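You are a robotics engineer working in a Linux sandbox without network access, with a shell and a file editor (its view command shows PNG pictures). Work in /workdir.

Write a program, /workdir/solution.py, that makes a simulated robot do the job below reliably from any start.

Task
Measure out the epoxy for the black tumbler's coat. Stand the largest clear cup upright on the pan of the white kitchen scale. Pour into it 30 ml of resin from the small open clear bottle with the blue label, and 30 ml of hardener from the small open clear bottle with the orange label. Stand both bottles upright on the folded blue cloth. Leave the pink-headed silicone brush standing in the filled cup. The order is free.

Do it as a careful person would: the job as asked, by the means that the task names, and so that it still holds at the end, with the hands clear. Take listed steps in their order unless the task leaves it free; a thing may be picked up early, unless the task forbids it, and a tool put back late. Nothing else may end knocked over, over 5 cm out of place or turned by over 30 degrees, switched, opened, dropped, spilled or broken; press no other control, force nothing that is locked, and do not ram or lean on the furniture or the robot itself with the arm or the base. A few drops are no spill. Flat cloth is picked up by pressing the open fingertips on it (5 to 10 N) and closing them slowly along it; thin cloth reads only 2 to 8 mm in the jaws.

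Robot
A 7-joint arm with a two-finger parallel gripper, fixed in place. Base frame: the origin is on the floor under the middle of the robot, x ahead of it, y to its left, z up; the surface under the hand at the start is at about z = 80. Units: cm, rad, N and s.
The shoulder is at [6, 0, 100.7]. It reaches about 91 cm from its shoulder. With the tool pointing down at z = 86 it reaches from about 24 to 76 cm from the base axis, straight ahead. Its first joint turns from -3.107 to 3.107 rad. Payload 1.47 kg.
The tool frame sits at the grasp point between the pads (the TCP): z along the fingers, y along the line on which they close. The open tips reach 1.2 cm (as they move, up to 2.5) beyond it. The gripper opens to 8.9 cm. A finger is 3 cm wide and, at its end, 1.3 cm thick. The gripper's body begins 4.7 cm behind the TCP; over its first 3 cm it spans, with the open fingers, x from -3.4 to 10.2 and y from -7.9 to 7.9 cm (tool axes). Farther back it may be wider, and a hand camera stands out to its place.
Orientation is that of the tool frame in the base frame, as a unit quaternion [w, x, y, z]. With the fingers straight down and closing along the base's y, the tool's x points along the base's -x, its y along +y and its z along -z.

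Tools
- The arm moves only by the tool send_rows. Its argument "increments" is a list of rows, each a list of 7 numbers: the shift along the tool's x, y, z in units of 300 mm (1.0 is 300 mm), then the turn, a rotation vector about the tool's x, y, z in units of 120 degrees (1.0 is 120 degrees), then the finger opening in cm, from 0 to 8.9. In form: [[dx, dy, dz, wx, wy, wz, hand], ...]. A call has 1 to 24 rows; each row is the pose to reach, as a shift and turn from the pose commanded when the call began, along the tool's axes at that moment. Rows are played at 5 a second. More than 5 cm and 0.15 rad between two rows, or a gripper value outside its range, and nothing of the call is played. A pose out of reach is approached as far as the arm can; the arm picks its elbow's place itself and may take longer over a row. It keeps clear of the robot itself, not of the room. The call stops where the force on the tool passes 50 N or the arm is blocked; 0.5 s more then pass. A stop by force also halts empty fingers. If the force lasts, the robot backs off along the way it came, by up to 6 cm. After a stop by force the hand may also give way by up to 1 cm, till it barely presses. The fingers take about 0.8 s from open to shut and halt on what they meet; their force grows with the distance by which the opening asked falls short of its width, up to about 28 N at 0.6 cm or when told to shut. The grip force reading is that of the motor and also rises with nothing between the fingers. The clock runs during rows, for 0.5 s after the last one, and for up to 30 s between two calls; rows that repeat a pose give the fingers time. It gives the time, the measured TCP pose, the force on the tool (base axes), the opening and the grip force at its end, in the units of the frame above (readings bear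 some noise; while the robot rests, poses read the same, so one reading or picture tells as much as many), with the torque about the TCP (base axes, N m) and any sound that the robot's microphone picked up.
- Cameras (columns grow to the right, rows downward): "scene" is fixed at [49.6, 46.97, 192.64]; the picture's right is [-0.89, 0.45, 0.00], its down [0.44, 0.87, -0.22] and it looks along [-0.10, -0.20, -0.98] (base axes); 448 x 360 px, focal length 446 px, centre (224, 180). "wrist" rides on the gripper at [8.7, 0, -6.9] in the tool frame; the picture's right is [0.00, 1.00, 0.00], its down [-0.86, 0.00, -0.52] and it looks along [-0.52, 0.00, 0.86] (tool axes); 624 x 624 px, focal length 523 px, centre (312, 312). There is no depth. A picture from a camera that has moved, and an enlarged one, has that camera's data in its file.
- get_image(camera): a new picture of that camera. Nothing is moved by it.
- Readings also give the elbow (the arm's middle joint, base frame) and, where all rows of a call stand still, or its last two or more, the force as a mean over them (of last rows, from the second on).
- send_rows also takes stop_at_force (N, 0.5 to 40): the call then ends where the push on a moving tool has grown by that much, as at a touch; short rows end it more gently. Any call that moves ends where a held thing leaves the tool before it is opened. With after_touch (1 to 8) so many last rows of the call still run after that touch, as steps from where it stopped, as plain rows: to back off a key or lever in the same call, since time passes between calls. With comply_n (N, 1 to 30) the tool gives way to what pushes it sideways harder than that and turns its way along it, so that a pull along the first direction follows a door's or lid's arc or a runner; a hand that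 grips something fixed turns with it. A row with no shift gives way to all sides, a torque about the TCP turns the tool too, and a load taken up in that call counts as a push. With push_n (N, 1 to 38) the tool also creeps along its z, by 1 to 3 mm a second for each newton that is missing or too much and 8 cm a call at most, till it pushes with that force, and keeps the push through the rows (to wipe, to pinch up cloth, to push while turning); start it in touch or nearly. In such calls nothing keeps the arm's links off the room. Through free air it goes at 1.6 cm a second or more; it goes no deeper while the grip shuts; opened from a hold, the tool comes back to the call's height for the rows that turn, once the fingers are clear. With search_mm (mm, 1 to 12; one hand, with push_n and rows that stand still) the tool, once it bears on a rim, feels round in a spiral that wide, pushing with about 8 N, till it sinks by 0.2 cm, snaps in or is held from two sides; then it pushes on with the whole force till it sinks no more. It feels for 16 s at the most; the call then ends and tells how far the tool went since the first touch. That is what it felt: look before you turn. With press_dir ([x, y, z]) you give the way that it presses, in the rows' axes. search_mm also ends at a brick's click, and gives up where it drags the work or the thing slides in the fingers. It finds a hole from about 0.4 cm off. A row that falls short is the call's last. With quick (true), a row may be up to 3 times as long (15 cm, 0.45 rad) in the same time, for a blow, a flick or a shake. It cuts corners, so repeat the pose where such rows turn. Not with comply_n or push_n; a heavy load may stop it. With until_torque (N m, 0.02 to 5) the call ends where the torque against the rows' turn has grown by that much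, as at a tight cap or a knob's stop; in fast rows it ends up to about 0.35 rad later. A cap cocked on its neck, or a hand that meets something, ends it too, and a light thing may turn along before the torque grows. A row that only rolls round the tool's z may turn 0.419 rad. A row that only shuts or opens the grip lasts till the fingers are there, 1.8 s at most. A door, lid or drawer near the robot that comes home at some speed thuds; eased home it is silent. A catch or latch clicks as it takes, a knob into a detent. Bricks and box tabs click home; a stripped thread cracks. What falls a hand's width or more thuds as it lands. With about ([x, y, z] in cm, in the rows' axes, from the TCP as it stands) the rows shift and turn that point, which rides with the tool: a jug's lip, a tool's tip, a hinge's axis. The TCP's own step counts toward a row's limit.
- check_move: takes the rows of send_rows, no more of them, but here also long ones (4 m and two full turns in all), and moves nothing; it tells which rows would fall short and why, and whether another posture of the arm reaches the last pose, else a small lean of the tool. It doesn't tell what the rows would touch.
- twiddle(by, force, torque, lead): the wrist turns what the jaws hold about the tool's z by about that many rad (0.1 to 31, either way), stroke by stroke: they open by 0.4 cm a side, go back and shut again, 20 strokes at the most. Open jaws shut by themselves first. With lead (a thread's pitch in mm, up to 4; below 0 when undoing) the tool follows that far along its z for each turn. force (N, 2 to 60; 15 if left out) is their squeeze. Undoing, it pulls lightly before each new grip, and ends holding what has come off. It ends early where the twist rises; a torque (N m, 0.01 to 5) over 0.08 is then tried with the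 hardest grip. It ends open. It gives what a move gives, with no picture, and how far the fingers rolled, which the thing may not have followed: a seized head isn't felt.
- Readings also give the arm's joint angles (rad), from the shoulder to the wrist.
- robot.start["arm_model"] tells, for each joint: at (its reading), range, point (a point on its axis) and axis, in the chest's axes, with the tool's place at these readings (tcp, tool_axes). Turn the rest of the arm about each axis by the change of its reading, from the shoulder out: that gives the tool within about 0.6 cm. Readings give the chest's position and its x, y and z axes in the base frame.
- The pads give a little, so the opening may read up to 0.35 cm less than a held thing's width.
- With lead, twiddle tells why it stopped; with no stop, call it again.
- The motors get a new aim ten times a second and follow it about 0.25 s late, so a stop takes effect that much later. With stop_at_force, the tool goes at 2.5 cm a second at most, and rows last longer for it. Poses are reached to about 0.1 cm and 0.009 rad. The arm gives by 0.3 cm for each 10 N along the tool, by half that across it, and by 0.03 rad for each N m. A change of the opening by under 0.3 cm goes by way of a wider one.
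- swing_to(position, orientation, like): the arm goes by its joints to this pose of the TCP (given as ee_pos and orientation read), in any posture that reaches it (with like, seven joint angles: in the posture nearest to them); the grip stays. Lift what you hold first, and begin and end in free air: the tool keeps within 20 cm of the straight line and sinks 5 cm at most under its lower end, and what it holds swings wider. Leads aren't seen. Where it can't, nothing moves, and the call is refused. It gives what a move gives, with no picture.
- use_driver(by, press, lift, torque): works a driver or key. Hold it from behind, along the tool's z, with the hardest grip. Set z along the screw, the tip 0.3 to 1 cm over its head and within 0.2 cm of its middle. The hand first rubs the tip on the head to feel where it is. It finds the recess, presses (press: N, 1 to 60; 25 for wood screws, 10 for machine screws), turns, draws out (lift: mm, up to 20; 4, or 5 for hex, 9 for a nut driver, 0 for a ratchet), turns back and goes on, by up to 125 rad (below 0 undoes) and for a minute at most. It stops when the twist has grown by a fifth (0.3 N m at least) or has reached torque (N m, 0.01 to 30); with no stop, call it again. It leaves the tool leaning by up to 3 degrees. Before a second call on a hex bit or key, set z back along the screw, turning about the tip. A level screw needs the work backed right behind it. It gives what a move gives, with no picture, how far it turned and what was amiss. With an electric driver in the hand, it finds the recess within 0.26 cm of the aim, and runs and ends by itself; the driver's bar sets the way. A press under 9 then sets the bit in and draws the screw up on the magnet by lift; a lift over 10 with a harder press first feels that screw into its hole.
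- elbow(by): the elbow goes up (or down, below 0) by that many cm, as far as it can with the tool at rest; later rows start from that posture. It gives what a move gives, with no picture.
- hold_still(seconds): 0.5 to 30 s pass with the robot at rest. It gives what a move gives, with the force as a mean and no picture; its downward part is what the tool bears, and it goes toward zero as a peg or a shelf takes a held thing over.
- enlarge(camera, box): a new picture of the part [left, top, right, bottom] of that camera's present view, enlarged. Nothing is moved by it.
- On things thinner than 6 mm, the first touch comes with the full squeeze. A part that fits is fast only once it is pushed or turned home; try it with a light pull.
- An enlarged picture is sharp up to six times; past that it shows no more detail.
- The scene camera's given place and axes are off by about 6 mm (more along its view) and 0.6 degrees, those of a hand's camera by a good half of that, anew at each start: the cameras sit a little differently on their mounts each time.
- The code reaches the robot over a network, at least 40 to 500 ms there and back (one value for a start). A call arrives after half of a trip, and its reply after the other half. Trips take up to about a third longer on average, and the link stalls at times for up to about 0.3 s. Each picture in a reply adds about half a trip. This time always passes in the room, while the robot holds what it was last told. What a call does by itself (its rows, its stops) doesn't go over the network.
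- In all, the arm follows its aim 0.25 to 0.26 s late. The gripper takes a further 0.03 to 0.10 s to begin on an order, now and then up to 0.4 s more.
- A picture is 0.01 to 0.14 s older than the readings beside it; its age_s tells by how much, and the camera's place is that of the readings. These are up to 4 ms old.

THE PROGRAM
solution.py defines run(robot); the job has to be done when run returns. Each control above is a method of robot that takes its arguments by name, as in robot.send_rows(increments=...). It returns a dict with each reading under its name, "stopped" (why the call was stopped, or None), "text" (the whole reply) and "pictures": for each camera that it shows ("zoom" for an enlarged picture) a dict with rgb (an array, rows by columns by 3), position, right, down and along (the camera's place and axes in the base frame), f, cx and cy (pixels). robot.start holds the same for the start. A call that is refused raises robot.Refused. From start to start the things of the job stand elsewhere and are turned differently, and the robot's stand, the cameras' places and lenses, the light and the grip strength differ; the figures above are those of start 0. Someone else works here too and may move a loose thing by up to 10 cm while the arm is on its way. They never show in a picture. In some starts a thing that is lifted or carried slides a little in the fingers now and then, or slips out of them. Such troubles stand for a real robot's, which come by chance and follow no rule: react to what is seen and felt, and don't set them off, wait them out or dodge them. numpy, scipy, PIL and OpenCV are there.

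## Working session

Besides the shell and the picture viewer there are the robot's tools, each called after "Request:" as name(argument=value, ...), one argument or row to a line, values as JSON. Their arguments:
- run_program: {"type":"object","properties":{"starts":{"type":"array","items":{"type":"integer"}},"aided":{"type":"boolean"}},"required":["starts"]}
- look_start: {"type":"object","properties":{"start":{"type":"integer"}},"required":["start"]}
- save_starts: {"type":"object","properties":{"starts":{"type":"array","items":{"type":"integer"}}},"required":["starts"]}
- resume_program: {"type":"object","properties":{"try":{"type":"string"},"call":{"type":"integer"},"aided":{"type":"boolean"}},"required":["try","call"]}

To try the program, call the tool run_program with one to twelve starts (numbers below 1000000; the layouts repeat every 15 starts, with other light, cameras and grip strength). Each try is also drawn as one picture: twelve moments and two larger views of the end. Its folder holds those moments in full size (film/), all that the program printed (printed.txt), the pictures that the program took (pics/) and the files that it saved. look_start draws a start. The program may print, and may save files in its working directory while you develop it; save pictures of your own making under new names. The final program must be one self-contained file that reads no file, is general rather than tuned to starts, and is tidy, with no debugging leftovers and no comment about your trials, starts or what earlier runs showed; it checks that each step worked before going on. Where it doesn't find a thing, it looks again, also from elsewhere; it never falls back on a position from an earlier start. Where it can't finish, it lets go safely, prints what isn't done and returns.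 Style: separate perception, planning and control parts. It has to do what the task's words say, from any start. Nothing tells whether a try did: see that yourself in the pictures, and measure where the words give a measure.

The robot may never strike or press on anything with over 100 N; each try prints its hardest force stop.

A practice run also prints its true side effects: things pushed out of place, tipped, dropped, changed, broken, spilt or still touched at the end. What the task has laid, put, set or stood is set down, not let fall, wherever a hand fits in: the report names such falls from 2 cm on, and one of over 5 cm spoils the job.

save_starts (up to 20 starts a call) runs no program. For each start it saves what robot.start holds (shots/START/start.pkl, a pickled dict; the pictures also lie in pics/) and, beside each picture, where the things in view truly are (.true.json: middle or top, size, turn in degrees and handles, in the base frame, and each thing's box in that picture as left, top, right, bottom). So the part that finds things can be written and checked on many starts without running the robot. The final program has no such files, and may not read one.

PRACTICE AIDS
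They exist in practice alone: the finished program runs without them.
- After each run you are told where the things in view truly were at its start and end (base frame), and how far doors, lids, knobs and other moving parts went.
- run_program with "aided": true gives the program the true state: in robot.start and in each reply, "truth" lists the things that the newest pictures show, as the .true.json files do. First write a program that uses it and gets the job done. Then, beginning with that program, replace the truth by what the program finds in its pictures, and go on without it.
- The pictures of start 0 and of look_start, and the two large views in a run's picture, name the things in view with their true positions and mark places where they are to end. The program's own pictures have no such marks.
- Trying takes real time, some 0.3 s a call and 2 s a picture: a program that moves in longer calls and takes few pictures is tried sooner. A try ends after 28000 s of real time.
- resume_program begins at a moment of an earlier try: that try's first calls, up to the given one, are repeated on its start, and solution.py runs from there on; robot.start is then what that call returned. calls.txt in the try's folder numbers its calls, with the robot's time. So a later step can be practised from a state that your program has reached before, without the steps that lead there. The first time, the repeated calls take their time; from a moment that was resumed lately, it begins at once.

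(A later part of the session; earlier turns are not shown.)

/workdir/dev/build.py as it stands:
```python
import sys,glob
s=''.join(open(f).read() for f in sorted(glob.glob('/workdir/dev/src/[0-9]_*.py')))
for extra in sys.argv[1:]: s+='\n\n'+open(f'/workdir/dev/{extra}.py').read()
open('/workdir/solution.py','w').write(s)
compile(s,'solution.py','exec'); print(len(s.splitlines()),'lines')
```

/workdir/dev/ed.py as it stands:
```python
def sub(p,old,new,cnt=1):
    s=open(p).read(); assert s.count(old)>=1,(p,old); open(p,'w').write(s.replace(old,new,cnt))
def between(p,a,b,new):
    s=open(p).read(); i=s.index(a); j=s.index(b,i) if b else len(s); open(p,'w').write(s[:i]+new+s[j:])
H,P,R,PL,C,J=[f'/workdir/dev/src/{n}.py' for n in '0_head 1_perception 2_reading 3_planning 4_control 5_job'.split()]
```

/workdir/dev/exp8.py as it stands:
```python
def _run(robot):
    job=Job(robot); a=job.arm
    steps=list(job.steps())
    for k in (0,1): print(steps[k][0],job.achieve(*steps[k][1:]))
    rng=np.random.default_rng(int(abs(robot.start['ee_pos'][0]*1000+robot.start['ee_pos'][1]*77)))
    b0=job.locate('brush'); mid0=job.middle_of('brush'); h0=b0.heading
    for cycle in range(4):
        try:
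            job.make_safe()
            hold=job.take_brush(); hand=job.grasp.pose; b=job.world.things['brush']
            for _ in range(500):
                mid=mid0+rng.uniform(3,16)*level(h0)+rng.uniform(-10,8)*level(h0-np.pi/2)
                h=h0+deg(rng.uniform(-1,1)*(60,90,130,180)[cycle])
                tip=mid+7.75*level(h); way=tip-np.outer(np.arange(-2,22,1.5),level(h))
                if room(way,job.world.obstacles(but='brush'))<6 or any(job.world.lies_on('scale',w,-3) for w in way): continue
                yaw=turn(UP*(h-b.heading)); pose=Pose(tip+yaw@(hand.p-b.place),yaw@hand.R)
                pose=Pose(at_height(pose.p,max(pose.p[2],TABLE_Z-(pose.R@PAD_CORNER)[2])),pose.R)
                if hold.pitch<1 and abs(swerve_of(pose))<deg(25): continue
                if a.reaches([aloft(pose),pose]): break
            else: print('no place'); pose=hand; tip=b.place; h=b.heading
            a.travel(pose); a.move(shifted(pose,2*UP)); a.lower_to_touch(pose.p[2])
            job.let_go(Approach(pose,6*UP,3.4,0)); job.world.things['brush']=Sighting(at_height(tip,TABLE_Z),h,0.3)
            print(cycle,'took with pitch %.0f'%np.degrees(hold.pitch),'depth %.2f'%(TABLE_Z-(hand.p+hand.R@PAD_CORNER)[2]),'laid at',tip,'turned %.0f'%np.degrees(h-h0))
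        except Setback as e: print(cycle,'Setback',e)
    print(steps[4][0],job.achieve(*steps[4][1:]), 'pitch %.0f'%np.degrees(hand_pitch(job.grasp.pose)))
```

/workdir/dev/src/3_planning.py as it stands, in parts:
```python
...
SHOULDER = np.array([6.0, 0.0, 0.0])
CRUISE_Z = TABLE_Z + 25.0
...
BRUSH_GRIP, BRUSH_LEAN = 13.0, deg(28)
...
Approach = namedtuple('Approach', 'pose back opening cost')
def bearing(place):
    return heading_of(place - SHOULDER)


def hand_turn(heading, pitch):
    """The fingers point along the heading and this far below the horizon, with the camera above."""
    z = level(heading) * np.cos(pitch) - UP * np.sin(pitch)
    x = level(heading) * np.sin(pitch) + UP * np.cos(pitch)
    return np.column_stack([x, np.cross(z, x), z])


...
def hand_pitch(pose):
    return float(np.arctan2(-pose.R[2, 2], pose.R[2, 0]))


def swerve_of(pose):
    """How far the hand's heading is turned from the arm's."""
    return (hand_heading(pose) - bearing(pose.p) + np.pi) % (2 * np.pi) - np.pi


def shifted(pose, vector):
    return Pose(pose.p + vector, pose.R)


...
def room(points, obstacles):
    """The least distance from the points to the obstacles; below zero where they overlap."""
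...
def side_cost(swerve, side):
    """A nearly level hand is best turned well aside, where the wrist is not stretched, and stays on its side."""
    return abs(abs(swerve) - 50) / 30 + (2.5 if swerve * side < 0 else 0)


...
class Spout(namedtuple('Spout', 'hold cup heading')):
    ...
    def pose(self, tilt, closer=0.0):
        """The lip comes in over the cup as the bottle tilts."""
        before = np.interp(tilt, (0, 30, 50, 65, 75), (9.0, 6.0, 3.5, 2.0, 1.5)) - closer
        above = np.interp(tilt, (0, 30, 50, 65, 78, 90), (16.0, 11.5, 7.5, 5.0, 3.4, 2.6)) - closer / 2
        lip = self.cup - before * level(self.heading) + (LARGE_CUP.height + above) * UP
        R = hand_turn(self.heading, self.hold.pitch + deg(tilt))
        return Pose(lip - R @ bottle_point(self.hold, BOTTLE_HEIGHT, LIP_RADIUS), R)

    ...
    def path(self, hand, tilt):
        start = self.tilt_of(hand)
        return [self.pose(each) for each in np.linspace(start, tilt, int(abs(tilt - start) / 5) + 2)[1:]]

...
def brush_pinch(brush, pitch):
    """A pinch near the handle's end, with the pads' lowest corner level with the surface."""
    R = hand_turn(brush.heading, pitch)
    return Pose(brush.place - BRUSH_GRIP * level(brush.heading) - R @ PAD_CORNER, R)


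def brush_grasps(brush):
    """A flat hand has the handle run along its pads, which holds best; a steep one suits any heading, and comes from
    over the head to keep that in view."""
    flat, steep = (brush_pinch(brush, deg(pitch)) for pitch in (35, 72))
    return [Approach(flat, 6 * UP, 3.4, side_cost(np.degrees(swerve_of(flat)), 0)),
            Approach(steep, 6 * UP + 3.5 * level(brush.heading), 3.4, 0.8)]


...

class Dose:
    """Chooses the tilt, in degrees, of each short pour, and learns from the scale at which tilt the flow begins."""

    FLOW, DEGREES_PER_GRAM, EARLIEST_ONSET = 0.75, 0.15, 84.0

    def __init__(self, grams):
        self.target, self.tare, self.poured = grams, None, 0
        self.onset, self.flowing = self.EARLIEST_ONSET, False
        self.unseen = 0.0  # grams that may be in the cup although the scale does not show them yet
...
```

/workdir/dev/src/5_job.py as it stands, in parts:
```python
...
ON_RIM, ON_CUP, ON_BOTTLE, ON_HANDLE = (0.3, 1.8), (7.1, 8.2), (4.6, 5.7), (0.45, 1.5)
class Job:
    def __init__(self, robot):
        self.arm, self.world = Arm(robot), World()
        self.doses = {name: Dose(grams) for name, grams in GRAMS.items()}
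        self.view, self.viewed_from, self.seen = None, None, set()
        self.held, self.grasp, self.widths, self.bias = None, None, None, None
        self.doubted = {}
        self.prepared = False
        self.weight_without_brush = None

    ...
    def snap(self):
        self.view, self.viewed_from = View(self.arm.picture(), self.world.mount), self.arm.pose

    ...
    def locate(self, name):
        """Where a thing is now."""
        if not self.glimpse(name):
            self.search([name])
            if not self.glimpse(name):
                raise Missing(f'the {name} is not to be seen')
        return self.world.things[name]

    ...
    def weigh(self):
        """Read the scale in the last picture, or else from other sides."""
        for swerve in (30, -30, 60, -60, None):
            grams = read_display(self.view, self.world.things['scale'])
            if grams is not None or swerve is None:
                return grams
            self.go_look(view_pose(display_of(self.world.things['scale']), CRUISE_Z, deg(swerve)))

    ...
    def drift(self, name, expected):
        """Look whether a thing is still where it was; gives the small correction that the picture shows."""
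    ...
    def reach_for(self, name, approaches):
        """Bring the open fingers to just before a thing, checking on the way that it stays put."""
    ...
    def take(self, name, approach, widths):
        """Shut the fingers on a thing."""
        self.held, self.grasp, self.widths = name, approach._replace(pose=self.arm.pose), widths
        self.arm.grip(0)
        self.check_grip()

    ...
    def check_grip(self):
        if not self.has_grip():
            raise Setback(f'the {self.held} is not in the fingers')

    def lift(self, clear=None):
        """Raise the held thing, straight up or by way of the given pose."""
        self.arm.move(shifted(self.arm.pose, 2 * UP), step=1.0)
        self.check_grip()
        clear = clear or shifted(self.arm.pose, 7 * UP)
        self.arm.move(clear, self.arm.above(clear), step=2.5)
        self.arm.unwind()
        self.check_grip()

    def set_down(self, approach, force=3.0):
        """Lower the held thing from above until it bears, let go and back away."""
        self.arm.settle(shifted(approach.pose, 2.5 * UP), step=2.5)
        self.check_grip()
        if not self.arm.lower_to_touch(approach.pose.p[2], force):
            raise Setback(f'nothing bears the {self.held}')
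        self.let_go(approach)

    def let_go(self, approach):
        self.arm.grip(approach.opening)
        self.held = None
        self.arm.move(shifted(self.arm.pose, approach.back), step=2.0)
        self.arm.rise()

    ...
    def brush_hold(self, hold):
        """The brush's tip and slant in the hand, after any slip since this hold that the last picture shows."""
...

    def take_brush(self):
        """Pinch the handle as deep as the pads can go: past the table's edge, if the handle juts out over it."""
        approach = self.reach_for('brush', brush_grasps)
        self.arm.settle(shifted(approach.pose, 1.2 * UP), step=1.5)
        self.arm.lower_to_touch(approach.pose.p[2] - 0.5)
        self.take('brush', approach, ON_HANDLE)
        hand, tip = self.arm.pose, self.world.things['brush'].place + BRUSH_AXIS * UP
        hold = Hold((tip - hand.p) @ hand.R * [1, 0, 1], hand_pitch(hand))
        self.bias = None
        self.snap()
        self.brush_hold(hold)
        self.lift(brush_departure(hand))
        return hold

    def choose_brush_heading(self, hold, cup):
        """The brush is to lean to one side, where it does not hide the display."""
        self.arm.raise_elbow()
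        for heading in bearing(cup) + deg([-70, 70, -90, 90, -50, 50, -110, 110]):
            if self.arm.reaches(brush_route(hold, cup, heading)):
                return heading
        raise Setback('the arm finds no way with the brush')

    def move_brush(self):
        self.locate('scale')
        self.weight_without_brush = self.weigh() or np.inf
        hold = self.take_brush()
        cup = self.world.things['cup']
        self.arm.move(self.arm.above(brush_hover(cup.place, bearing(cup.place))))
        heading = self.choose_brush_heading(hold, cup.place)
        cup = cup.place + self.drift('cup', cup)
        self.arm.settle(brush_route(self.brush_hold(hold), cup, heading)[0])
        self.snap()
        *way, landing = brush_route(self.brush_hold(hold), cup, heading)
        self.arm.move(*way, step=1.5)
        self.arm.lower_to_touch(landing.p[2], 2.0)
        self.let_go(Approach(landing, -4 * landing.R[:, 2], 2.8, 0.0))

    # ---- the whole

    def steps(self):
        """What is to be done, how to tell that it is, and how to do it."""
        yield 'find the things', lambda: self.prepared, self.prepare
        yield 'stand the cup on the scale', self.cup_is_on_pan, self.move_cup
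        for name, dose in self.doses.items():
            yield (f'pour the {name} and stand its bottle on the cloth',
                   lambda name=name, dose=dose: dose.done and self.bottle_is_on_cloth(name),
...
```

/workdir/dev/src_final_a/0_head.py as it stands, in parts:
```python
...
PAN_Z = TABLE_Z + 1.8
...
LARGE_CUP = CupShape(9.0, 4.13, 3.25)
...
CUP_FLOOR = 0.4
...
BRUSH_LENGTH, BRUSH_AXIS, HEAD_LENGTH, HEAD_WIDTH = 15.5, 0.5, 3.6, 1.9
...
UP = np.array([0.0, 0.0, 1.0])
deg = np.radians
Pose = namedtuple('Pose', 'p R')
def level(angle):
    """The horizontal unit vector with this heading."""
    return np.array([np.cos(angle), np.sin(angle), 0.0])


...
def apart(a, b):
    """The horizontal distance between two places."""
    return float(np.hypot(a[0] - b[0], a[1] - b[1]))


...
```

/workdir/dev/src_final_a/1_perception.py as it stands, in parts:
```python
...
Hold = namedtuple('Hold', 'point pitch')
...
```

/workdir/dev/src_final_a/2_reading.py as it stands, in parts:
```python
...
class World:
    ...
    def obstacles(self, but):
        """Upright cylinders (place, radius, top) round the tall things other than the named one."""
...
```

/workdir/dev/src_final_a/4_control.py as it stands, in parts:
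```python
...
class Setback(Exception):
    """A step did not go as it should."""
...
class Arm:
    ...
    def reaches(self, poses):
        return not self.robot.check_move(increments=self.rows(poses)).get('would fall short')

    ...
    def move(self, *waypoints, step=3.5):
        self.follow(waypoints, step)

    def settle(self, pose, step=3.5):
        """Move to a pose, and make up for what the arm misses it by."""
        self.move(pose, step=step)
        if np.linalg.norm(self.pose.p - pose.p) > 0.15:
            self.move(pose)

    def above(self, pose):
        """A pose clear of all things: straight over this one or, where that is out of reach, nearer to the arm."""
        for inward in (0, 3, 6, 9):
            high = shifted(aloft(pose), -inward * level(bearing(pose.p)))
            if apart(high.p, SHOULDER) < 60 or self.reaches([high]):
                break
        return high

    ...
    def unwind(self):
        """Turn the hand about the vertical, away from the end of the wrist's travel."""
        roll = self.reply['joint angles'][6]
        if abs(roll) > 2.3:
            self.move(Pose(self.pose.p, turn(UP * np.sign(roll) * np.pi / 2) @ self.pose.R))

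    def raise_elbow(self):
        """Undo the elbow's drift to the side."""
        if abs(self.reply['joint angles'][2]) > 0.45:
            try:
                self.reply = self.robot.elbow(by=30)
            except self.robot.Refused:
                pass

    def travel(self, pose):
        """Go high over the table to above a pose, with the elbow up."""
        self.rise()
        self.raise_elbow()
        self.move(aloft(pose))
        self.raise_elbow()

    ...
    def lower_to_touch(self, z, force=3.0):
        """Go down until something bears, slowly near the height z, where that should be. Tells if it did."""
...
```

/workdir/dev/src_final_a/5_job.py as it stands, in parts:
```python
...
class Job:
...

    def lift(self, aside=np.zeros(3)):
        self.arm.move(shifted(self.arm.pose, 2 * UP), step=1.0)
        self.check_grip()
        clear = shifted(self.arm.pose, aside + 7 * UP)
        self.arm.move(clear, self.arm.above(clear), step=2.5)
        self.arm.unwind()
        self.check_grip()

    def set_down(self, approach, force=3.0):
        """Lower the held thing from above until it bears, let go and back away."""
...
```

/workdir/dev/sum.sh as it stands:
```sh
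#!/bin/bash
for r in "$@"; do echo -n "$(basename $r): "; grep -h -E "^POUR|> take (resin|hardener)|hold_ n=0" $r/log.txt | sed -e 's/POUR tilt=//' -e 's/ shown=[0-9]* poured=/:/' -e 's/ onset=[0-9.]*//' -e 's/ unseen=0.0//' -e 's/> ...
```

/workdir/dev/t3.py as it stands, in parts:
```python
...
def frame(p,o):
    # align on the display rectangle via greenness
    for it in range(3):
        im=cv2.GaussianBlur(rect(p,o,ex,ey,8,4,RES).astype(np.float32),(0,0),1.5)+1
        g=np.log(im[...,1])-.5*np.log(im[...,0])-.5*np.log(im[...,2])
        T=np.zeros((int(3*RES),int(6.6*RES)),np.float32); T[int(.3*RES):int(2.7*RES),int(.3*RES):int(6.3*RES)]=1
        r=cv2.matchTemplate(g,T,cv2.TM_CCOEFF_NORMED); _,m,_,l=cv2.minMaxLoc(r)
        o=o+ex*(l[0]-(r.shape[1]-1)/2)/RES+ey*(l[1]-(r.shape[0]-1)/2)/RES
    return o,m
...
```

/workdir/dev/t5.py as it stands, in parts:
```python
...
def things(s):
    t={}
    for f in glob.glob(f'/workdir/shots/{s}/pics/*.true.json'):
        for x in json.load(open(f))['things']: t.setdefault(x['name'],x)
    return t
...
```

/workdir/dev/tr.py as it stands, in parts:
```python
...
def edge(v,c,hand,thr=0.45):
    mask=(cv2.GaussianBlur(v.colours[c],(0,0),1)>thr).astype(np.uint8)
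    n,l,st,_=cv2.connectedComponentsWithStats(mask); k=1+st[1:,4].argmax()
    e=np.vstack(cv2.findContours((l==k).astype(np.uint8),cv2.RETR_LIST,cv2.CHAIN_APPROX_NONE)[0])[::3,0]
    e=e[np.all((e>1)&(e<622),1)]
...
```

Request:
run_program(
  starts=[306,1,4,7,14,200],
  aided=true,
)

```text
start 306: the program ran to its end; ended at 285 s after 201 calls; force stops 0; side effects: none; picture: runs/044_start306/film.png
truly, at the start (base frame, cm): large mixing cup middle [60.3, 16.1, 84.5], turned -69.0 degrees; kitchen scale pan top [43.0, 28.9, 81.8], turned -45.0 degrees; fast resin bottle middle [22.0, 35.5, 86.9], turned 171.0 degrees; folded cleaning cloth middle [11.2, 50.0, 81.0], turned -42.0 degrees; fast hardener bottle middle [72.1, 7.2, 86.9], turned -75.0 degrees; silicone brush middle [60.6, -4.4, 80.5], turned -45.0 degrees; big cup top [60.3, 16.1, 80.4], turned -69.0 degrees
truly, at the end (base frame, cm): large mixing cup middle [43.6, 29.9, 86.3], turned -35.0 degrees; kitchen scale pan top [43.0, 28.9, 81.8], turned -45.0 degrees; fast resin bottle middle [22.0, 35.5, 86.9], turned 171.0 degrees; folded cleaning cloth middle [11.2, 50.0, 81.0], turned -42.0 degrees; fast hardener bottle middle [72.1, 7.2, 86.9], turned -75.0 degrees; silicone brush middle [41.9, 31.0, 88.9], turned -116.0 degrees; big cup top [43.6, 29.9, 82.2], turned -35.0 degrees; kitchen scale middle [41.7, 27.6, 80.9], turned -45.0 degrees; kitchen scale tare button middle [39.5, 17.6, 81.9], slid to -0.0 (shut 0.0, open 0.2); turner switch middle [56.2, 56.8, 94.1], turned to -12.0 degrees (shut -12.0, open 12.0); mixing cup middle [38.5, 55.5, 83.3], turned -48.0 degrees; drive socket middle [59.9, 53.3, 89.6], turned to 0.0 degrees (shut 0.0, open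 360.0); cup turner middle [64.7, 48.3, 86.9], turned -45.0 degrees; turner arm middle [71.0, 42.1, 89.6], turned 135.0 degrees; mixing cup middle [33.2, 62.2, 83.3], turned -63.0 degrees
truly, parts that move: turner switch turns from -12 (shut) to 12 (open) degrees: -12 at the start, -12 to -12 on the way, -12 at the end; drive socket turns from 0 (shut) to 360 (open) degrees: 0 at the start, 0 to 0 on the way, 0 at the end; kitchen scale tare button slides from 0 (shut) to 2 (open) mm: -0 at the start, -0 to -0 on the way, -0 at the end
find the things True
stand the cup on the scale True
0 took with pitch 35 depth 0.87 laid at [76.12 -1.49 80.  ] turned -24
1 took with pitch 35 depth -0.00 laid at [59.18 15.62 80.  ] turned 44
2 took with pitch 72 depth -0.04 laid at [59.27 13.96 80.  ] turned 53
3 Setback stopped in row 4: the held thing left the tool; the commanded pose is now the measured one
stand the brush in the cup True pitch 35

start 1: the program ran to its end; ended at 695 s after 340 calls; force stops 0; side effects: spreader on the floor; picture: runs/044_start1/film.png
truly, at the start (base frame, cm): large mixing cup middle [70.4, 16.4, 84.5], turned -97.0 degrees; kitchen scale pan top [46.5, 32.4, 81.8], turned -45.0 degrees; fast resin bottle middle [28.5, 35.9, 86.9], turned -128.0 degrees; folded cleaning cloth middle [18.0, 56.1, 81.0], turned -158.0 degrees; fast hardener bottle middle [56.5, 12.2, 86.9], turned -133.0 degrees; silicone brush middle [64.1, -0.8, 80.5], turned -45.0 degrees; big cup top [70.4, 16.4, 80.4], turned -97.0 degrees; kitchen scale middle [45.3, 31.1, 80.9], turned -45.0 degrees; kitchen scale tare button middle [43.1, 21.1, 81.9], slid to -0.0 (shut 0.0, open 0.2); mixing cup middle [42.1, 59.0, 83.3], turned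 -49.0 degrees; mixing cup middle [36.8, 65.8, 83.3], turned -63.0 degrees
truly, at the end (base frame, cm): large mixing cup middle [46.5, 32.7, 86.3], turned -71.0 degrees; kitchen scale pan top [46.5, 32.4, 81.8], turned -45.0 degrees; fast resin bottle middle [28.5, 35.9, 86.9], turned -128.0 degrees; folded cleaning cloth middle [18.0, 56.1, 81.0], turned -158.0 degrees; fast hardener bottle middle [56.5, 12.2, 86.9], turned -133.0 degrees; silicone brush middle [-30.8, -54.3, 0.6], turned -169.0 degrees; big cup top [46.5, 32.7, 82.2], turned -71.0 degrees; kitchen scale tare button middle [43.1, 21.1, 81.9], slid to -0.0 (shut 0.0, open 0.2); kitchen scale middle [45.3, 31.1, 80.9], turned -45.0 degrees; mixing cup middle [42.1, 59.0, 83.3], turned -49.0 degrees; turner switch middle [59.8, 60.4, 94.1], turned to -12.0 degrees (shut -12.0, open 12.0); drive socket middle [63.4, 56.8, 89.6], turned to 0.0 degrees (shut 0.0, open 360.0)
truly, parts that move: kitchen scale tare button slides from 0 (shut) to 2 (open) mm: -0 at the start, -0 to -0 on the way, -0 at the end; turner switch turns from -12 (shut) to 12 (open) degrees: -12 at the start, -12 to -12 on the way, -12 at the end; drive socket turns from 0 (shut) to 360 (open) degrees: 0 at the start, 0 to 0 on the way, 0 at the end
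find the things True
stand the cup on the scale True
0 took with pitch 35 depth 0.87 laid at [78.98  7.39 80.  ] turned -19
1 Setback stopped in row 1: the held thing left the tool; the commanded pose is now the measured one
2 Setback the brush is not to be seen
3 Setback the brush is not to be seen
Setback: the brush is not to be seen
Setback: the brush is not to be seen
stand the brush in the cup False pitch 35

start 4: the program ran to its end; ended at 620 s after 363 calls; force stops 0; side effects: none; picture: runs/044_start4/film.png
truly, at the start (base frame, cm): large mixing cup middle [80.3, 16.7, 84.5], turned 25.0 degrees; kitchen scale pan top [46.5, 39.5, 81.8], turned -45.0 degrees; fast resin bottle middle [30.5, 47.9, 86.9], turned 94.0 degrees; folded cleaning cloth middle [18.1, 61.5, 81.0], turned 142.0 degrees; fast hardener bottle middle [58.6, 25.8, 86.9], turned -71.0 degrees; silicone brush middle [64.1, 6.2, 80.5], turned -45.0 degrees; big cup top [80.3, 16.7, 80.4], turned 25.0 degrees; kitchen scale tare button middle [43.1, 28.2, 81.9], slid to -0.0 (shut 0.0, open 0.2); kitchen scale middle [45.2, 38.2, 80.9], turned -45.0 degrees
truly, at the end (base frame, cm): large mixing cup middle [48.8, 39.7, 86.3], turned 35.0 degrees; kitchen scale pan top [46.5, 39.5, 81.8], turned -45.0 degrees; fast resin bottle middle [30.5, 47.9, 86.9], turned 94.0 degrees; folded cleaning cloth middle [18.1, 61.5, 81.0], turned 142.0 degrees; fast hardener bottle middle [58.7, 25.9, 86.9], turned -70.0 degrees; silicone brush middle [47.1, 40.8, 89.0], turned -125.0 degrees; big cup top [48.8, 39.7, 82.2], turned 35.0 degrees; kitchen scale middle [45.2, 38.2, 80.9], turned -45.0 degrees; kitchen scale tare button middle [43.1, 28.2, 81.9],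 slid to -0.0 (shut 0.0, open 0.2); turner switch middle [59.8, 67.4, 94.1], turned to -12.0 degrees (shut -12.0, open 12.0); drive socket middle [63.4, 63.9, 89.6], turned to 0.0 degrees (shut 0.0, open 360.0); mixing cup middle [42.0, 66.1, 83.3], turned -48.0 degrees; turner arm middle [74.6, 52.7, 89.6], turned 135.0 degrees; cup turner middle [68.3, 58.9, 86.9], turned -45.0 degrees; black tumbler middle [82.4, 44.9, 89.5], turned 135.0 degrees; mixing cup middle [36.7, 72.8, 83.3], turned -63.0 degrees
truly, parts that move: kitchen scale tare button slides from 0 (shut) to 2 (open) mm: -0 at the start, -0 to -0 on the way, -0 at the end; turner switch turns from -12 (shut) to 12 (open) degrees: -12 at the start, -12 to -12 on the way, -12 at the end; drive socket turns from 0 (shut) to 360 (open) degrees: 0 at the start, 0 to 0 on the way, 0 at the end
find the things True
stand the cup on the scale True
0 took with pitch 35 depth 0.90 laid at [75.14 17.22 80.  ] turned -8
1 took with pitch 35 depth -0.00 laid at [72.26 19.41 80.  ] turned 15
2 Setback the arm fell short of its aim
3 took with pitch 72 depth -0.03 laid at [68.77 17.55 80.  ] turned -20
Setback: the arm fell short of its aim
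Setback: the arm fell short of its aim
Setback: the arm fell short of its aim
Setback: the arm fell short of its aim
stand the brush in the cup True pitch 35

start 7: the program ran to its end; ended at 312 s after 197 calls; force stops 0; side effects: none; picture: runs/044_start7/film.png
truly, at the start (base frame, cm): large mixing cup middle [60.1, 21.8, 84.5], turned 99.0 degrees; kitchen scale pan top [43.0, 35.9, 81.8], turned -45.0 degrees; fast resin bottle middle [21.8, 42.8, 86.9], turned -21.0 degrees; folded cleaning cloth middle [16.3, 58.7, 81.0], turned -45.0 degrees; fast hardener bottle middle [70.7, 10.9, 86.9], turned -28.0 degrees; silicone brush middle [60.6, 2.7, 80.5], turned -45.0 degrees; big cup top [60.1, 21.8, 80.4], turned 99.0 degrees
truly, at the end (base frame, cm): large mixing cup middle [43.2, 36.8, 86.3], turned 128.0 degrees; kitchen scale pan top [43.0, 35.9, 81.8], turned -45.0 degrees; fast resin bottle middle [21.8, 42.8, 86.9], turned -21.0 degrees; folded cleaning cloth middle [16.3, 58.7, 81.0], turned -45.0 degrees; fast hardener bottle middle [70.7, 10.9, 86.9], turned -28.0 degrees; silicone brush middle [41.3, 37.7, 89.0], turned -100.0 degrees; big cup top [43.2, 36.8, 82.2], turned 128.0 degrees; kitchen scale middle [41.7, 34.6, 80.9], turned -45.0 degrees; kitchen scale tare button middle [39.5, 24.7, 81.9], slid to -0.0 (shut 0.0, open 0.2); turner switch middle [56.3, 63.9, 94.1], turned to -12.0 degrees (shut -12.0, open 12.0); mixing cup middle [38.5, 62.6, 83.3], turned -49.0 degrees; drive socket middle [59.9, 60.3, 89.6], turned to 0.0 degrees (shut 0.0, open 360.0); cup turner middle [64.8, 55.4, 86.9], turned -45.0 degrees; turner arm middle [71.1, 49.1, 89.6], turned 135.0 degrees; mixing cup middle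 [33.2, 69.3, 83.3], turned -63.0 degrees
truly, parts that move: turner switch turns from -12 (shut) to 12 (open) degrees: -12 at the start, -12 to -12 on the way, -12 at the end; kitchen scale tare button slides from 0 (shut) to 2 (open) mm: -0 at the start, -0 to -0 on the way, -0 at the end; drive socket turns from 0 (shut) to 360 (open) degrees: 0 at the start, 0 to 0 on the way, 0 at the end
find the things True
stand the cup on the scale True
0 took with pitch 35 depth 0.78 laid at [61.86 19.6  80.  ] turned 17
1 took with pitch 35 depth -0.01 laid at [65.17 22.03 80.  ] turned 22
2 took with pitch 35 depth -0.02 laid at [62.18  6.5  80.  ] turned -115
3 Setback the brush is not in the fingers
stand the brush in the cup True pitch 72

start 14: the program ran to its end; ended at 319 s after 195 calls; force stops 0; side effects: none; picture: runs/044_start14/film.png
truly, at the start (base frame, cm): large mixing cup middle [61.0, 25.3, 84.5], turned -171.0 degrees; kitchen scale pan top [39.4, 39.5, 81.8], turned -45.0 degrees; fast resin bottle middle [25.3, 46.8, 86.9], turned 177.0 degrees; folded cleaning cloth middle [11.4, 62.1, 81.0], turned -14.0 degrees; fast hardener bottle middle [49.9, 17.3, 86.9], turned -97.0 degrees; silicone brush middle [57.1, 6.2, 80.5], turned -45.0 degrees; big cup top [61.0, 25.3, 80.4], turned -171.0 degrees
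truly, at the end (base frame, cm): large mixing cup middle [39.6, 40.0, 86.3], turned -133.0 degrees; kitchen scale pan top [39.4, 39.5, 81.8], turned -45.0 degrees; fast resin bottle middle [25.3, 46.8, 86.9], turned 177.0 degrees; folded cleaning cloth middle [11.4, 62.1, 81.0], turned -14.0 degrees; fast hardener bottle middle [49.9, 17.3, 86.9], turned -97.0 degrees; silicone brush middle [71.2, 1.6, 80.6], turned 8.0 degrees; big cup top [39.6, 40.0, 82.2], turned -133.0 degrees; kitchen scale tare button middle [36.0, 28.2, 81.9], slid to -0.0 (shut 0.0, open 0.2); kitchen scale middle [38.2, 38.2, 80.9], turned -45.0 degrees; mixing cup middle [35.0, 66.1, 83.3], turned -48.0 degrees; turner switch middle [52.7, 67.4, 94.1], turned to -12.0 degrees (shut -12.0, open 12.0); drive socket middle [56.3, 63.9, 89.6], turned to 0.0 degrees (shut 0.0, open 360.0)
truly, parts that move: turner switch turns from -12 (shut) to 12 (open) degrees: -12 at the start, -12 to -12 on the way, -12 at the end; kitchen scale tare button slides from 0 (shut) to 2 (open) mm: -0 at the start, -0 to -0 on the way, -0 at the end; drive socket turns from 0 (shut) to 360 (open) degrees: 0 at the start, 0 to 0 on the way, 0 at the end
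find the things True
stand the cup on the scale True
0 took with pitch 35 depth 0.70 laid at [63.62 13.87 80.  ] turned 54
1 Setback the brush has been moved
2 Setback the arm finds no way with the brush
3 Setback the arm finds no way with the brush
Setback: the arm finds no way with the brush
Setback: the arm finds no way with the brush
Setback: the arm finds no way with the brush
Setback: the arm finds no way with the brush
Setback: the arm finds no way with the brush
Setback: the arm finds no way with the brush
Setback: the arm finds no way with the brush
Setback: the arm finds no way with the brush
stand the brush in the cup False pitch 72

start 200: the program ran to its end; ended at 418 s after 239 calls; force stops 0; side effects: none; picture: runs/044_start200/film.png
truly, at the start (base frame, cm): large mixing cup middle [73.8, -5.3, 84.5], turned 6.0 degrees; kitchen scale pan top [43.0, 28.9, 81.8], turned -45.0 degrees; fast resin bottle middle [27.3, 39.3, 86.9], turned -116.0 degrees; folded cleaning cloth middle [14.0, 50.8, 81.0], turned 45.0 degrees; fast hardener bottle middle [55.2, 8.4, 86.9], turned 54.0 degrees; silicone brush middle [60.6, -4.4, 80.5], turned -45.0 degrees; big cup top [73.8, -5.3, 80.4], turned 6.0 degrees; kitchen scale tare button middle [39.5, 17.6, 81.9], slid to -0.0 (shut 0.0, open 0.2); kitchen scale middle [41.7, 27.6, 80.9], turned -45.0 degrees
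truly, at the end (base frame, cm): large mixing cup middle [43.3, 28.7, 86.3], turned 47.0 degrees; kitchen scale pan top [43.0, 28.9, 81.8], turned -45.0 degrees; fast resin bottle middle [27.3, 39.3, 86.9], turned -116.0 degrees; folded cleaning cloth middle [14.0, 50.8, 81.0], turned 45.0 degrees; fast hardener bottle middle [55.2, 8.4, 86.9], turned 54.0 degrees; silicone brush middle [41.4, 29.8, 89.0], turned -114.0 degrees; big cup top [43.3, 28.7, 82.2], turned 47.0 degrees; kitchen scale middle [41.7, 27.6, 80.9], turned -45.0 degrees; kitchen scale tare button middle [39.5, 17.6, 81.9], slid to -0.0 (shut 0.0, open 0.2); mixing cup middle [38.5, 55.5, 83.3], turned -48.0 degrees; drive socket middle [59.9, 53.3, 89.6], turned to 0.0 degrees (shut 0.0, open 360.0); cup turner middle [64.7, 48.3, 86.9], turned -45.0 degrees; turner arm middle [71.0, 42.1, 89.6], turned 135.0 degrees; mixing cup middle [33.2, 62.2, 83.3], turned -63.0 degrees
truly, parts that move: kitchen scale tare button slides from 0 (shut) to 2 (open) mm: -0 at the start, -0 to -0 on the way, -0 at the end; drive socket turns from 0 (shut) to 360 (open) degrees: 0 at the start, 0 to 0 on the way, 0 at the end; turner switch turns from -12 (shut) to 12 (open) degrees: -12 at the start, -12 to -12 on the way, -12 at the end
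find the things True
stand the cup on the scale True
0 Setback stopped in row 1: the held thing left the tool; the commanded pose is now the measured one
1 took with pitch 35 depth -0.00 laid at [73.93 10.97 80.  ] turned -7
2 took with pitch 35 depth -0.02 laid at [76.67  2.19 80.  ] turned -89
3 took with pitch 72 depth -0.01 laid at [67.28  9.84 80.  ] turned 6
Setback: stopped in row 9: the held thing left the tool; the commanded pose is now the measured one
stand the brush in the cup True pitch 35
```

```bash
cd /workdir; f(){ grep -v -E "image|^[<>] (drift|weigh)|elbow|^> brush_hold|check" | sed -e 's/array//; s/np.float64//g; s/the held thing left the tool.*/LEFT/; s/the force on the tool changed.*/TOUCH/' ; }; for s in 1 200 306; do echo == $s; grep -B13 "held thing left" runs/044_start$s/log.txt | f | cut -c1-175; done; echo == 7; awk '/^> take brush/{n++} n==4' runs/044_start7/log.txt | head -14 | f | cut -c1-175
```

```text
== 1
> take brush
  #104 send_ n=2 t=159.8 p=[66.6, 0.9, 82.67] o=1.07 F=[0.1, 0.5, 1.4] q=[ 0.11  0.45 -0.2   2.09  2.05  0.58 -2.4 ]   ELB 124.67
< brush_hold Hold(point=([ 6.36,  0.  , 12.8 ]), pitch=0.6135560188583244)
> lift
    TRUE silicone brush [72.3  4.  80.5] -> [72.3  4.  82.5] -61.0 90
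  #106 send_ n=2 t=161.1 p=[66.6, 0.83, 84.62] o=1.07 F=[-0.9, -0.6, -0.6] q=[ 0.11  0.4  -0.2   2.09  2.    0.56 -2.35]   ELB 125.79
    TRUE silicone brush [72.3  4.  82.5] -> [70.5  5.  98.4] -55.0 35
  #108 send_ n=12 t=164.3 p=[68.77, 3.99, 104.95] o=1.07 F=[0.4, -0.4, -0.5] q=[ 0.33  0.65 -0.49  0.94  0.29  1.6  -0.56]   ELB 121.32
    TRUE silicone brush [70.5  5.  98.5] -> [58.6 -4.1 80.7] -50.0 145
    TRUE silicone brush [58.6 -4.1 80.7] -> [-31.2 -53.1   3.6] -165.0 115
  #111 send_ n=10 t=166.6 p=[68.81, 3.87, 105.01] o=0.01 F=[-0.3, -1.2, 0.3] q=[ 0.15  0.62 -0.15  0.95  0.08  1.58 -0.47] stopped in row 1: LEFT
== 200
  #77 send_ n=2 t=147.2 p=[56.21, -9.06, 81.97] o=1.09 F=[-1.2, -0.7, -0.5] q=[-0.09  0.38 -0.4   2.24  1.54  1.03 -2.48]   ELB 126.0
< brush_hold Hold(point=([ 6.89,  0.  , 12.41]), pitch=0.610748561866)
> lift
    TRUE silicone brush [60.7 -4.4 80.6] -> [60.6 -4.4 82.6] -44.0 90
  #79 send_ n=2 t=149.2 p=[56.15, -9.04, 83.99] o=1.09 F=[-0.6, 0.0, -0.1] q=[-0.09  0.33 -0.41  2.25  1.5   1.02 -2.43]   ELB 126.84
    TRUE silicone brush [60.6 -4.4 82.6] -> [62.7 -2.3 98.5] -52.0 31
  #80 send_ n=13 t=152.7 p=[61.09, -3.97, 104.93] o=1.09 F=[0.5, 0.8, 0.3] q=[ 0.32  0.29 -0.48  1.47  0.13  1.42 -0.96]   ELB 127.59
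    TRUE silicone brush [62.7 -2.3 98.6] -> [65.3 -1.9 80.6] -41.0 90
  #83 send_ n=9 t=156.9 p=[64.04, -8.67, 105.0] o=0.0 F=[0.4, 0.5, 0.2] q=[ 0.1   0.08 -0.49  1.98  1.18  0.94 -1.77]   ELB 129.29
  #85 send_ n=6 t=159.1 p=[64.02, -8.9, 104.99] o=0.0 F=[0.4, -1.1, -2.4] q=[ 0.09  0.08 -0.49  1.99  1.18  0.94 -1.77] stopped in row 1: LEFT
--
  #190 send_ n=2 t=331.8 p=[58.74, -1.44, 83.98] o=3.4 F=[0.2, -0.4, -0.5] q=[ 0.36  0.44 -0.72  2.2   1.59  1.14 -2.4 ]   ELB 125.77
  #191 send_ n=1 t=332.9 p=[58.94, -1.49, 83.92] o=3.4 F=[1.0, -0.1, -0.2] q=[ 0.35  0.45 -0.72  2.19  1.58  1.15 -2.4 ]   ELB 125.31
  #192 send_ n=13 t=335.1 p=[58.95, -1.61, 82.67] o=3.4 F=[0.0, 0.3, -0.3] q=[ 0.33  0.48 -0.7   2.18  1.61  1.16 -2.43] stopped in row 7: TOUCH
> take brush
  #193 send_ n=2 t=336.9 p=[58.9, -1.61, 82.69] o=1.11 F=[1.0, -0.2, 0.5] q=[ 0.33  0.48 -0.7   2.18  1.61  1.16 -2.43]   ELB 124.95
< brush_hold Hold(point=([ 6.35,  0.  , 12.91]), pitch=0.6102970093945159)
> lift
    TRUE silicone brush [62.7  3.7 80.6] -> [62.8  3.8 82.4] -36.0 89
  #195 send_ n=2 t=338.8 p=[59.02, -1.49, 84.58] o=1.11 F=[0.6, 0.1, 1.0] q=[ 0.35  0.43 -0.72  2.19  1.57  1.14 -2.39]   ELB 125.6
    TRUE silicone brush [62.8  3.8 82.4] -> [62.6  3.8 80.6] -36.0 90
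  #196 send_ n=12 t=341.4 p=[62.18, 3.57, 94.96] o=0.03 F=[0.1, 2.6, 0.4] q=[ 0.83  0.39 -0.94  1.78  0.51  1.08 -1.25] stopped in row 9: LEFT
== 306
    saw brush [59.35 14.21 80.  ] s=0.30 err=0.06 (of ('brush',)) 0.2s
  #154 send_ n=2 t=220.9 p=[61.89, 0.21, 83.77] o=3.41 F=[-0.4, -0.2, -1.0] q=[-0.13  0.83 -0.27  1.41  0.96  1.63 -2.44]   ELB 116.71
  #155 send_ n=12 t=222.5 p=[61.89, 0.25, 82.65] o=3.41 F=[0.1, 0.8, 0.2] q=[-0.14  0.84 -0.26  1.41  0.96  1.61 -2.45] stopped in row 5: TOUCH
> take brush
  #156 send_ n=2 t=224.1 p=[61.89, 0.26, 82.67] o=1.07 F=[0.6, 0.7, 1.2] q=[-0.14  0.84 -0.26  1.41  0.96  1.61 -2.45]   ELB 116.69
< brush_hold Hold(point=([ 6.32,  0.  , 12.87]), pitch=0.6083541838903134)
> lift
  #158 send_ n=2 t=225.2 p=[61.85, 0.24, 84.73] o=1.12 F=[0.1, -0.6, -0.5] q=[-0.14  0.81 -0.26  1.42  0.95  1.63 -2.42]   ELB 117.45
  #159 send_ n=12 t=226.4 p=[61.85, 2.1, 87.59] o=0.0 F=[1.8, 1.6, 2.7] q=[-0.01  0.64 -0.3   1.54  0.85  1.48 -2.35] stopped in row 4: LEFT
== 7
> take brush
  #156 send_ n=2 t=245.4 p=[57.66, 17.84, 82.81] o=0.0 F=[0.2, -0.6, -0.2] q=[-0.06  0.51  0.57  1.87 -0.72  0.98  2.07]   ELB 124.18
> make_safe
  #157 hold_ n=0 t=246.5 p=[57.66, 17.84, 82.81] o=0.0 F=[-0.9, 0.3, -0.3] q=[-0.06  0.51  0.57  1.87 -0.72  0.98  2.07]   ELB 124.18
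  #158 send_ n=2 t=248.0 p=[57.66, 17.83, 82.81] o=3.41 F=[-0.5, 0.1, 0.4] q=[-0.07  0.51  0.57  1.87 -0.71  0.98  2.06]   ELB 124.22
  #159 send_ n=4 t=249.4 p=[58.86, 14.63, 88.78] o=3.41 F=[-0.6, 0.2, 0.7] q=[-0.14  0.4   0.59  1.85 -0.61  1.05  1.91]   ELB 126.22
  #160 send_ n=5 t=251.2 p=[58.94, 14.61, 105.08] o=3.41 F=[-0.3, 0.1, 0.1] q=[-0.12  0.26  0.61  1.54 -0.46  1.42  1.72]   ELB 128.04
> brush_is_in_cup
< brush_is_in_cup False
> move_brush
  #161 swing_to REFUSED it found no way there; nothing moved
  #162 send_ n=17 t=255.4 p=[35.62, 28.49, 106.01] o=3.41 F=[0.3, -0.3, 0.5] q=[ 0.49 -0.65  0.24  2.54  0.25  0.71 -0.19]   ELB 127.26
  #163 send_ n=2 t=257.1 p=[35.55, 28.54, 105.95] o=8.9 F=[-0.4, -0.6, 0.0] q=[ 0.49 -0.65  0.24  2.54  0.25  0.71 -0.19]   ELB 127.26
```

```bash
cd /workdir; grep -E "send_.*SHORT|^> take brush|^< choose" runs/044_start4/log.txt | sed -e 's/array//; s/np.float64//g' | cut -c1-250 | head -40; echo; grep -E "check|^< choose|saw.*brush" runs/044_start14/log.txt | tail -8 | cut -c1-250
```

```text
< choose (([80.76, 12.72, 88.6 ]), 3, 0.0)
< choose (([49.02, 36.28, 90.4 ]), 4, (0.05))
< choose (([59.6 ,  1.57, 82.63]), 44, (0.21))
> take brush
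< choose (([64.26,  8.36, 82.63]), 32, (0.61))
> take brush
< choose (([65.57,  6.98, 82.63]), 55, (0.17))
> take brush
< choose (([71.12,  9.6 , 82.79]), -82, 0.8)
> take brush
< choose (([56.3 , 10.86, 82.63]), 16, (1.14))
> take brush
  #204 send_ n=9 t=337.7 p=[49.86, 37.8, 107.65] o=1.08 F=[0.0, 0.4, -0.3] q=[ 3.06 -0.86 -1.6   1.18 -0.89  1.8   0.44]   SHORT row 9 (row 9: joint 1 at its end (1 is at the shoulder); short by 2.0 cm and 0.017 rad) ELB 119.61
< choose (([56.29, 10.75, 82.63]), 17, (1.12))
> take brush
  #240 send_ n=9 t=402.7 p=[49.78, 37.74, 107.49] o=1.07 F=[0.3, 0.2, -0.1] q=[ 3.06 -0.85 -1.61  1.18 -0.88  1.79  0.43]   SHORT row 9 (row 9: joint 1 at its end (1 is at the shoulder); short by 1.9 cm and 0.017 rad) ELB 119.6
< choose (([56.37, 10.43, 82.63]), 18, (1.08))
> take brush
  #276 send_ n=9 t=469.0 p=[49.81, 37.7, 107.7] o=1.07 F=[0.3, 0.8, -0.1] q=[ 3.06 -0.84 -1.63  1.18 -0.86  1.79  0.42]   SHORT row 9 (row 9: joint 1 at its end (1 is at the shoulder); short by 2.2 cm and 0.017 rad) ELB 120.05
< choose (([56.31, 10.15, 82.63]), 18, (1.06))
> take brush
  #313 send_ n=9 t=534.4 p=[49.31, 38.0, 107.78] o=1.07 F=[0.0, 0.0, 0.2] q=[ 3.07 -0.81 -1.65  1.19 -0.84  1.77  0.43]   SHORT row 9 (row 9: joint 1 at its end (1 is at the shoulder); short by 2.1 cm and 0.017 rad) ELB 120.57
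< choose (([56.48, 10.15, 82.63]), 19, (1.04))
> take brush

  #166 check row 1, 4 (row 1: the arm is stretched; short by 0.4 cm and 0.052 rad; no clear posture reaches the last pose from here; it does with the tool turned by [0.035, -0.244, -0.087] rad about the base axes)
  #167 check row 1, 2, 3, 4 (row 1: the arm is stretched; short by 1.2 cm and 0.227 rad; no clear posture reaches the last pose from here; it does with the tool turned by [0.052, -0.297, -0.436] rad about the base
    saw brush [70.14  9.23 80.  ] s=0.30 err=0.05  1.6s
  #177 check row 1, 4 (row 1: the arm is stretched; short by 0.3 cm and 0.052 rad; no clear posture reaches the last pose from here; it does with the tool turned by [0.035, -0.244, -0.087] rad about the base axes)
  #178 check row 1, 2, 3, 4 (row 1: the arm is stretched; short by 1.2 cm and 0.209 rad; no clear posture reaches the last pose from here; it does with the tool turned by [0.052, -0.297, -0.436] rad about the base
    saw brush [70.17  9.21 80.  ] s=0.30 err=0.08  1.6s
  #188 check row 1, 4 (row 1: the arm is stretched; short by 0.4 cm and 0.052 rad; no clear posture reaches the last pose from here; it does with the tool turned by [0.035, -0.244, -0.087] rad about the base axes)
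  #189 check row 1, 2, 3, 4 (row 1: the arm is stretched; short by 1.2 cm and 0.209 rad; no clear posture reaches the last pose from here; it does with the tool turned by [0.052, -0.297, -0.419] rad about the base
```

```bash
cd /workdir; awk '/^> take brush/{n++} n==3' runs/044_start7/log.txt | tail -22 | grep -v -E "image|^[<>] (drift|weigh)|elbow" | cut -c1-150 | sed -e 's/ q=\[[^]]*\]*//'; awk '/^> take brush/{n++} n==4' runs/044_start7/log.txt | grep -E "TRUE|saw.*brush" | head -4 | cut -c1-150
python3 - <<'E'
import sys; sys.path.insert(0,'/workdir/dev')
from ed import *
between(PL,"def brush_grasps(brush):","class Dose:",'''def brush_grasps(brush, juts):
    """A flat hand gets the handle deep between its pads if that juts out over an edge. On a surface a steep hand
    holds better; it comes from over the head, to keep that in view."""
    flat, steep = (brush_pinch(brush, deg(pitch)) for pitch in (35, 72))
    return [Approach(flat, 6 * UP, 3.4, side_cost(np.degrees(swerve_of(flat)), 0) + (0 if juts else 9)),
            Approach(steep, 6 * UP + 3.5 * level(brush.heading), 3.4, 0.8)]


def brush_departure(brush, obstacles):
    """The sideways part of the brush's lift: head first, where that leads farther over the table and is free."""
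    ahead = level(brush.heading)
    way = brush.place + np.outer(np.arange(-BRUSH_LENGTH, 7.1, 1.5), ahead)
    before, after = (apart(brush.place + (shift - BRUSH_GRIP) * ahead, SHOULDER) for shift in (0, 7))
    return 7 * ahead if before < after < 66 and room(way, obstacles) > 2 else np.zeros(3)


def brush_headings(cup, side):
    """Headings that leave the brush leaning clear of the display, best first; the hand stays on its side."""
    return bearing(cup) + np.copysign(1, side) * deg([70, 90, 50, 110, -70, -90, -50, -110])


def brush_route(hold, cup, heading):
    """The held brush comes level over the cup, where the camera sees past it. Its tip goes in over the rim and down
    to the cup's floor, while the brush rises to its lean."""
    poses = []
    for height, lean in ((CRUISE_Z - PAN_Z - 1.5, np.pi / 2), (LARGE_CUP.height + 2.5, BRUSH_LEAN + deg(22)),
                         (5.5, BRUSH_LEAN + deg(8)), (CUP_FLOOR + 1.8, BRUSH_LEAN), (CUP_FLOOR + 0.3, BRUSH_LEAN)):
        R = hand_turn(heading, hold.pitch + np.pi / 2 - lean)
        poses.append(Pose(cup + 1.9 * level(heading) + height * UP - R @ hold.point, R))
    return poses


''')
between(J,"    def lift(self, clear","    def set_down(",'''    def lift(self, aside=np.zeros(3)):
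        self.arm.move(shifted(self.arm.pose, 2 * UP), step=1.0)
        self.check_grip()
        clear = shifted(self.arm.pose, aside + 7 * UP)
        self.arm.move(clear, self.arm.above(clear), step=2.5)
        self.arm.unwind()
        self.check_grip()

''')
between(J,"    def take_brush(self):","    # ---- the whole",'''    def take_brush(self):
        """Pinch the handle as deep as the pads can go: past the table's edge, if the handle juts out over it."""
        approach = self.reach_for('brush', partial(brush_grasps, juts=self.handle_juts))
        self.arm.settle(shifted(approach.pose, 1.2 * UP), step=1.5)
        self.arm.lower_to_touch(approach.pose.p[2] - 0.5)
        if self.handle_juts and self.arm.pose.p[2] > approach.pose.p[2] - 0.3:
            self.handle_juts = False
            raise Setback('the brush does not jut out over an edge')
        self.take('brush', approach, ON_HANDLE)
        hand, brush = self.arm.pose, self.world.things['brush']
        hold = Hold((brush.place + BRUSH_AXIS * UP - hand.p) @ hand.R * [1, 0, 1], hand_pitch(hand))
        self.bias = None
        self.snap()
        self.brush_hold(hold)
        self.lift(brush_departure(brush, self.world.obstacles(but='brush')))
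        return hold

    def choose_brush_heading(self, hold, cup):
        self.arm.raise_elbow()
        for heading in brush_headings(cup, swerve_of(self.arm.pose)):
            if self.arm.reaches(brush_route(hold, cup, heading)):
                return heading
        raise Setback('the arm finds no way with the brush')

    def move_brush(self):
        self.locate('scale')
        self.weight_without_brush = self.weigh() or np.inf
        hold, cup = self.take_brush(), self.world.things['cup']
        heading = self.choose_brush_heading(hold, cup.place)
        self.arm.travel(brush_route(hold, cup.place, heading)[0])
        cup = cup.place + self.drift('cup', cup)
        self.arm.settle(brush_route(self.brush_hold(hold), cup, heading)[1])
        self.snap()
        *way, landing = brush_route(self.brush_hold(hold), cup, heading)[1:]
        self.arm.move(*way, step=1.5)
        self.arm.lower_to_touch(landing.p[2], 2.0)
        self.let_go(Approach(landing, -4 * landing.R[:, 2], 2.8, 0.0))

''')
sub(J,"        self.prepared = False\n","        self.prepared, self.handle_juts = False, True\n")
s=open('/workdir/dev/exp8.py').read()
s=s.replace("range(4):","range(3):").replace("(60,90,130,180)","(25,40,70)").replace("rng.uniform(3,16)","rng.uniform(2,10)").replace("rng.uniform(-10,8)","rng.uniform(-8,8)")
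open('/workdir/dev/exp8.py','w').write(s)
E
python3 dev/build.py log exp8
```

```text
> choose brush
< choose (array([57.56, 17.94, 82.79]), -86, 0.8)
  #147 send_ n=12 t=235.3 p=[59.0, 14.74, 104.99] o=3.35 F=[0.0, -0.3, 0.4]   ELB 127.22
    saw brush [62.46  6.56 80.  ] s=0.30 err=0.16 (of ('brush',)) 0.3s
  #150 send_ n=5 t=238.7 p=[59.05, 14.73, 88.82] o=3.35 F=[0.4, 1.0, 0.8]   ELB 125.91
    saw brush [62.44  6.56 80.  ] s=0.30 err=0.14 (of ('brush',)) 0.3s
  #152 send_ n=2 t=240.3 p=[58.36, 15.87, 86.39] o=3.35 F=[-0.2, -0.1, -0.5]   ELB 125.16
    TRUE silicone brush [59.4 13.7 80.6] -> [59.8 14.6 80.6] -155.0 90
    saw brush [62.51  6.54 80.  ] s=0.30 err=1.18 (of ('brush',)) 0.2s
    TRUE silicone brush [59.8 14.6 80.6] -> [61.7 18.3 80.6] -148.0 90
  #154 send_ n=3 t=242.1 p=[57.65, 17.82, 84.01] o=3.35 F=[-0.4, -0.9, 0.5]   ELB 124.59
  #155 send_ n=13 t=243.9 p=[57.66, 17.84, 82.81] o=3.35 F=[-0.8, -0.8, -0.3] stopped in row 6: the forc
    saw brush [65.78 11.74 80.  ] s=0.30 err=0.03 | hardener [70.74 10.9  80.  ] s=0.92 err=0.04  1.7s
    saw brush [65.83 11.73 80.  ] s=0.30 err=0.02 | scale [43.09 36.02 81.8 ] s=0.67 err=0.15 | hardener [70.77 10.91 80.  ] s=0.96 err=0.07  2.8s
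    saw brush [65.89 11.76 80.  ] s=0.30 err=0.09 (of ('brush',)) 0.4s
    saw brush [65.83 11.7  80.  ] s=0.30 err=0.04 (of ('brush',)) 0.2s
1622 lines
```

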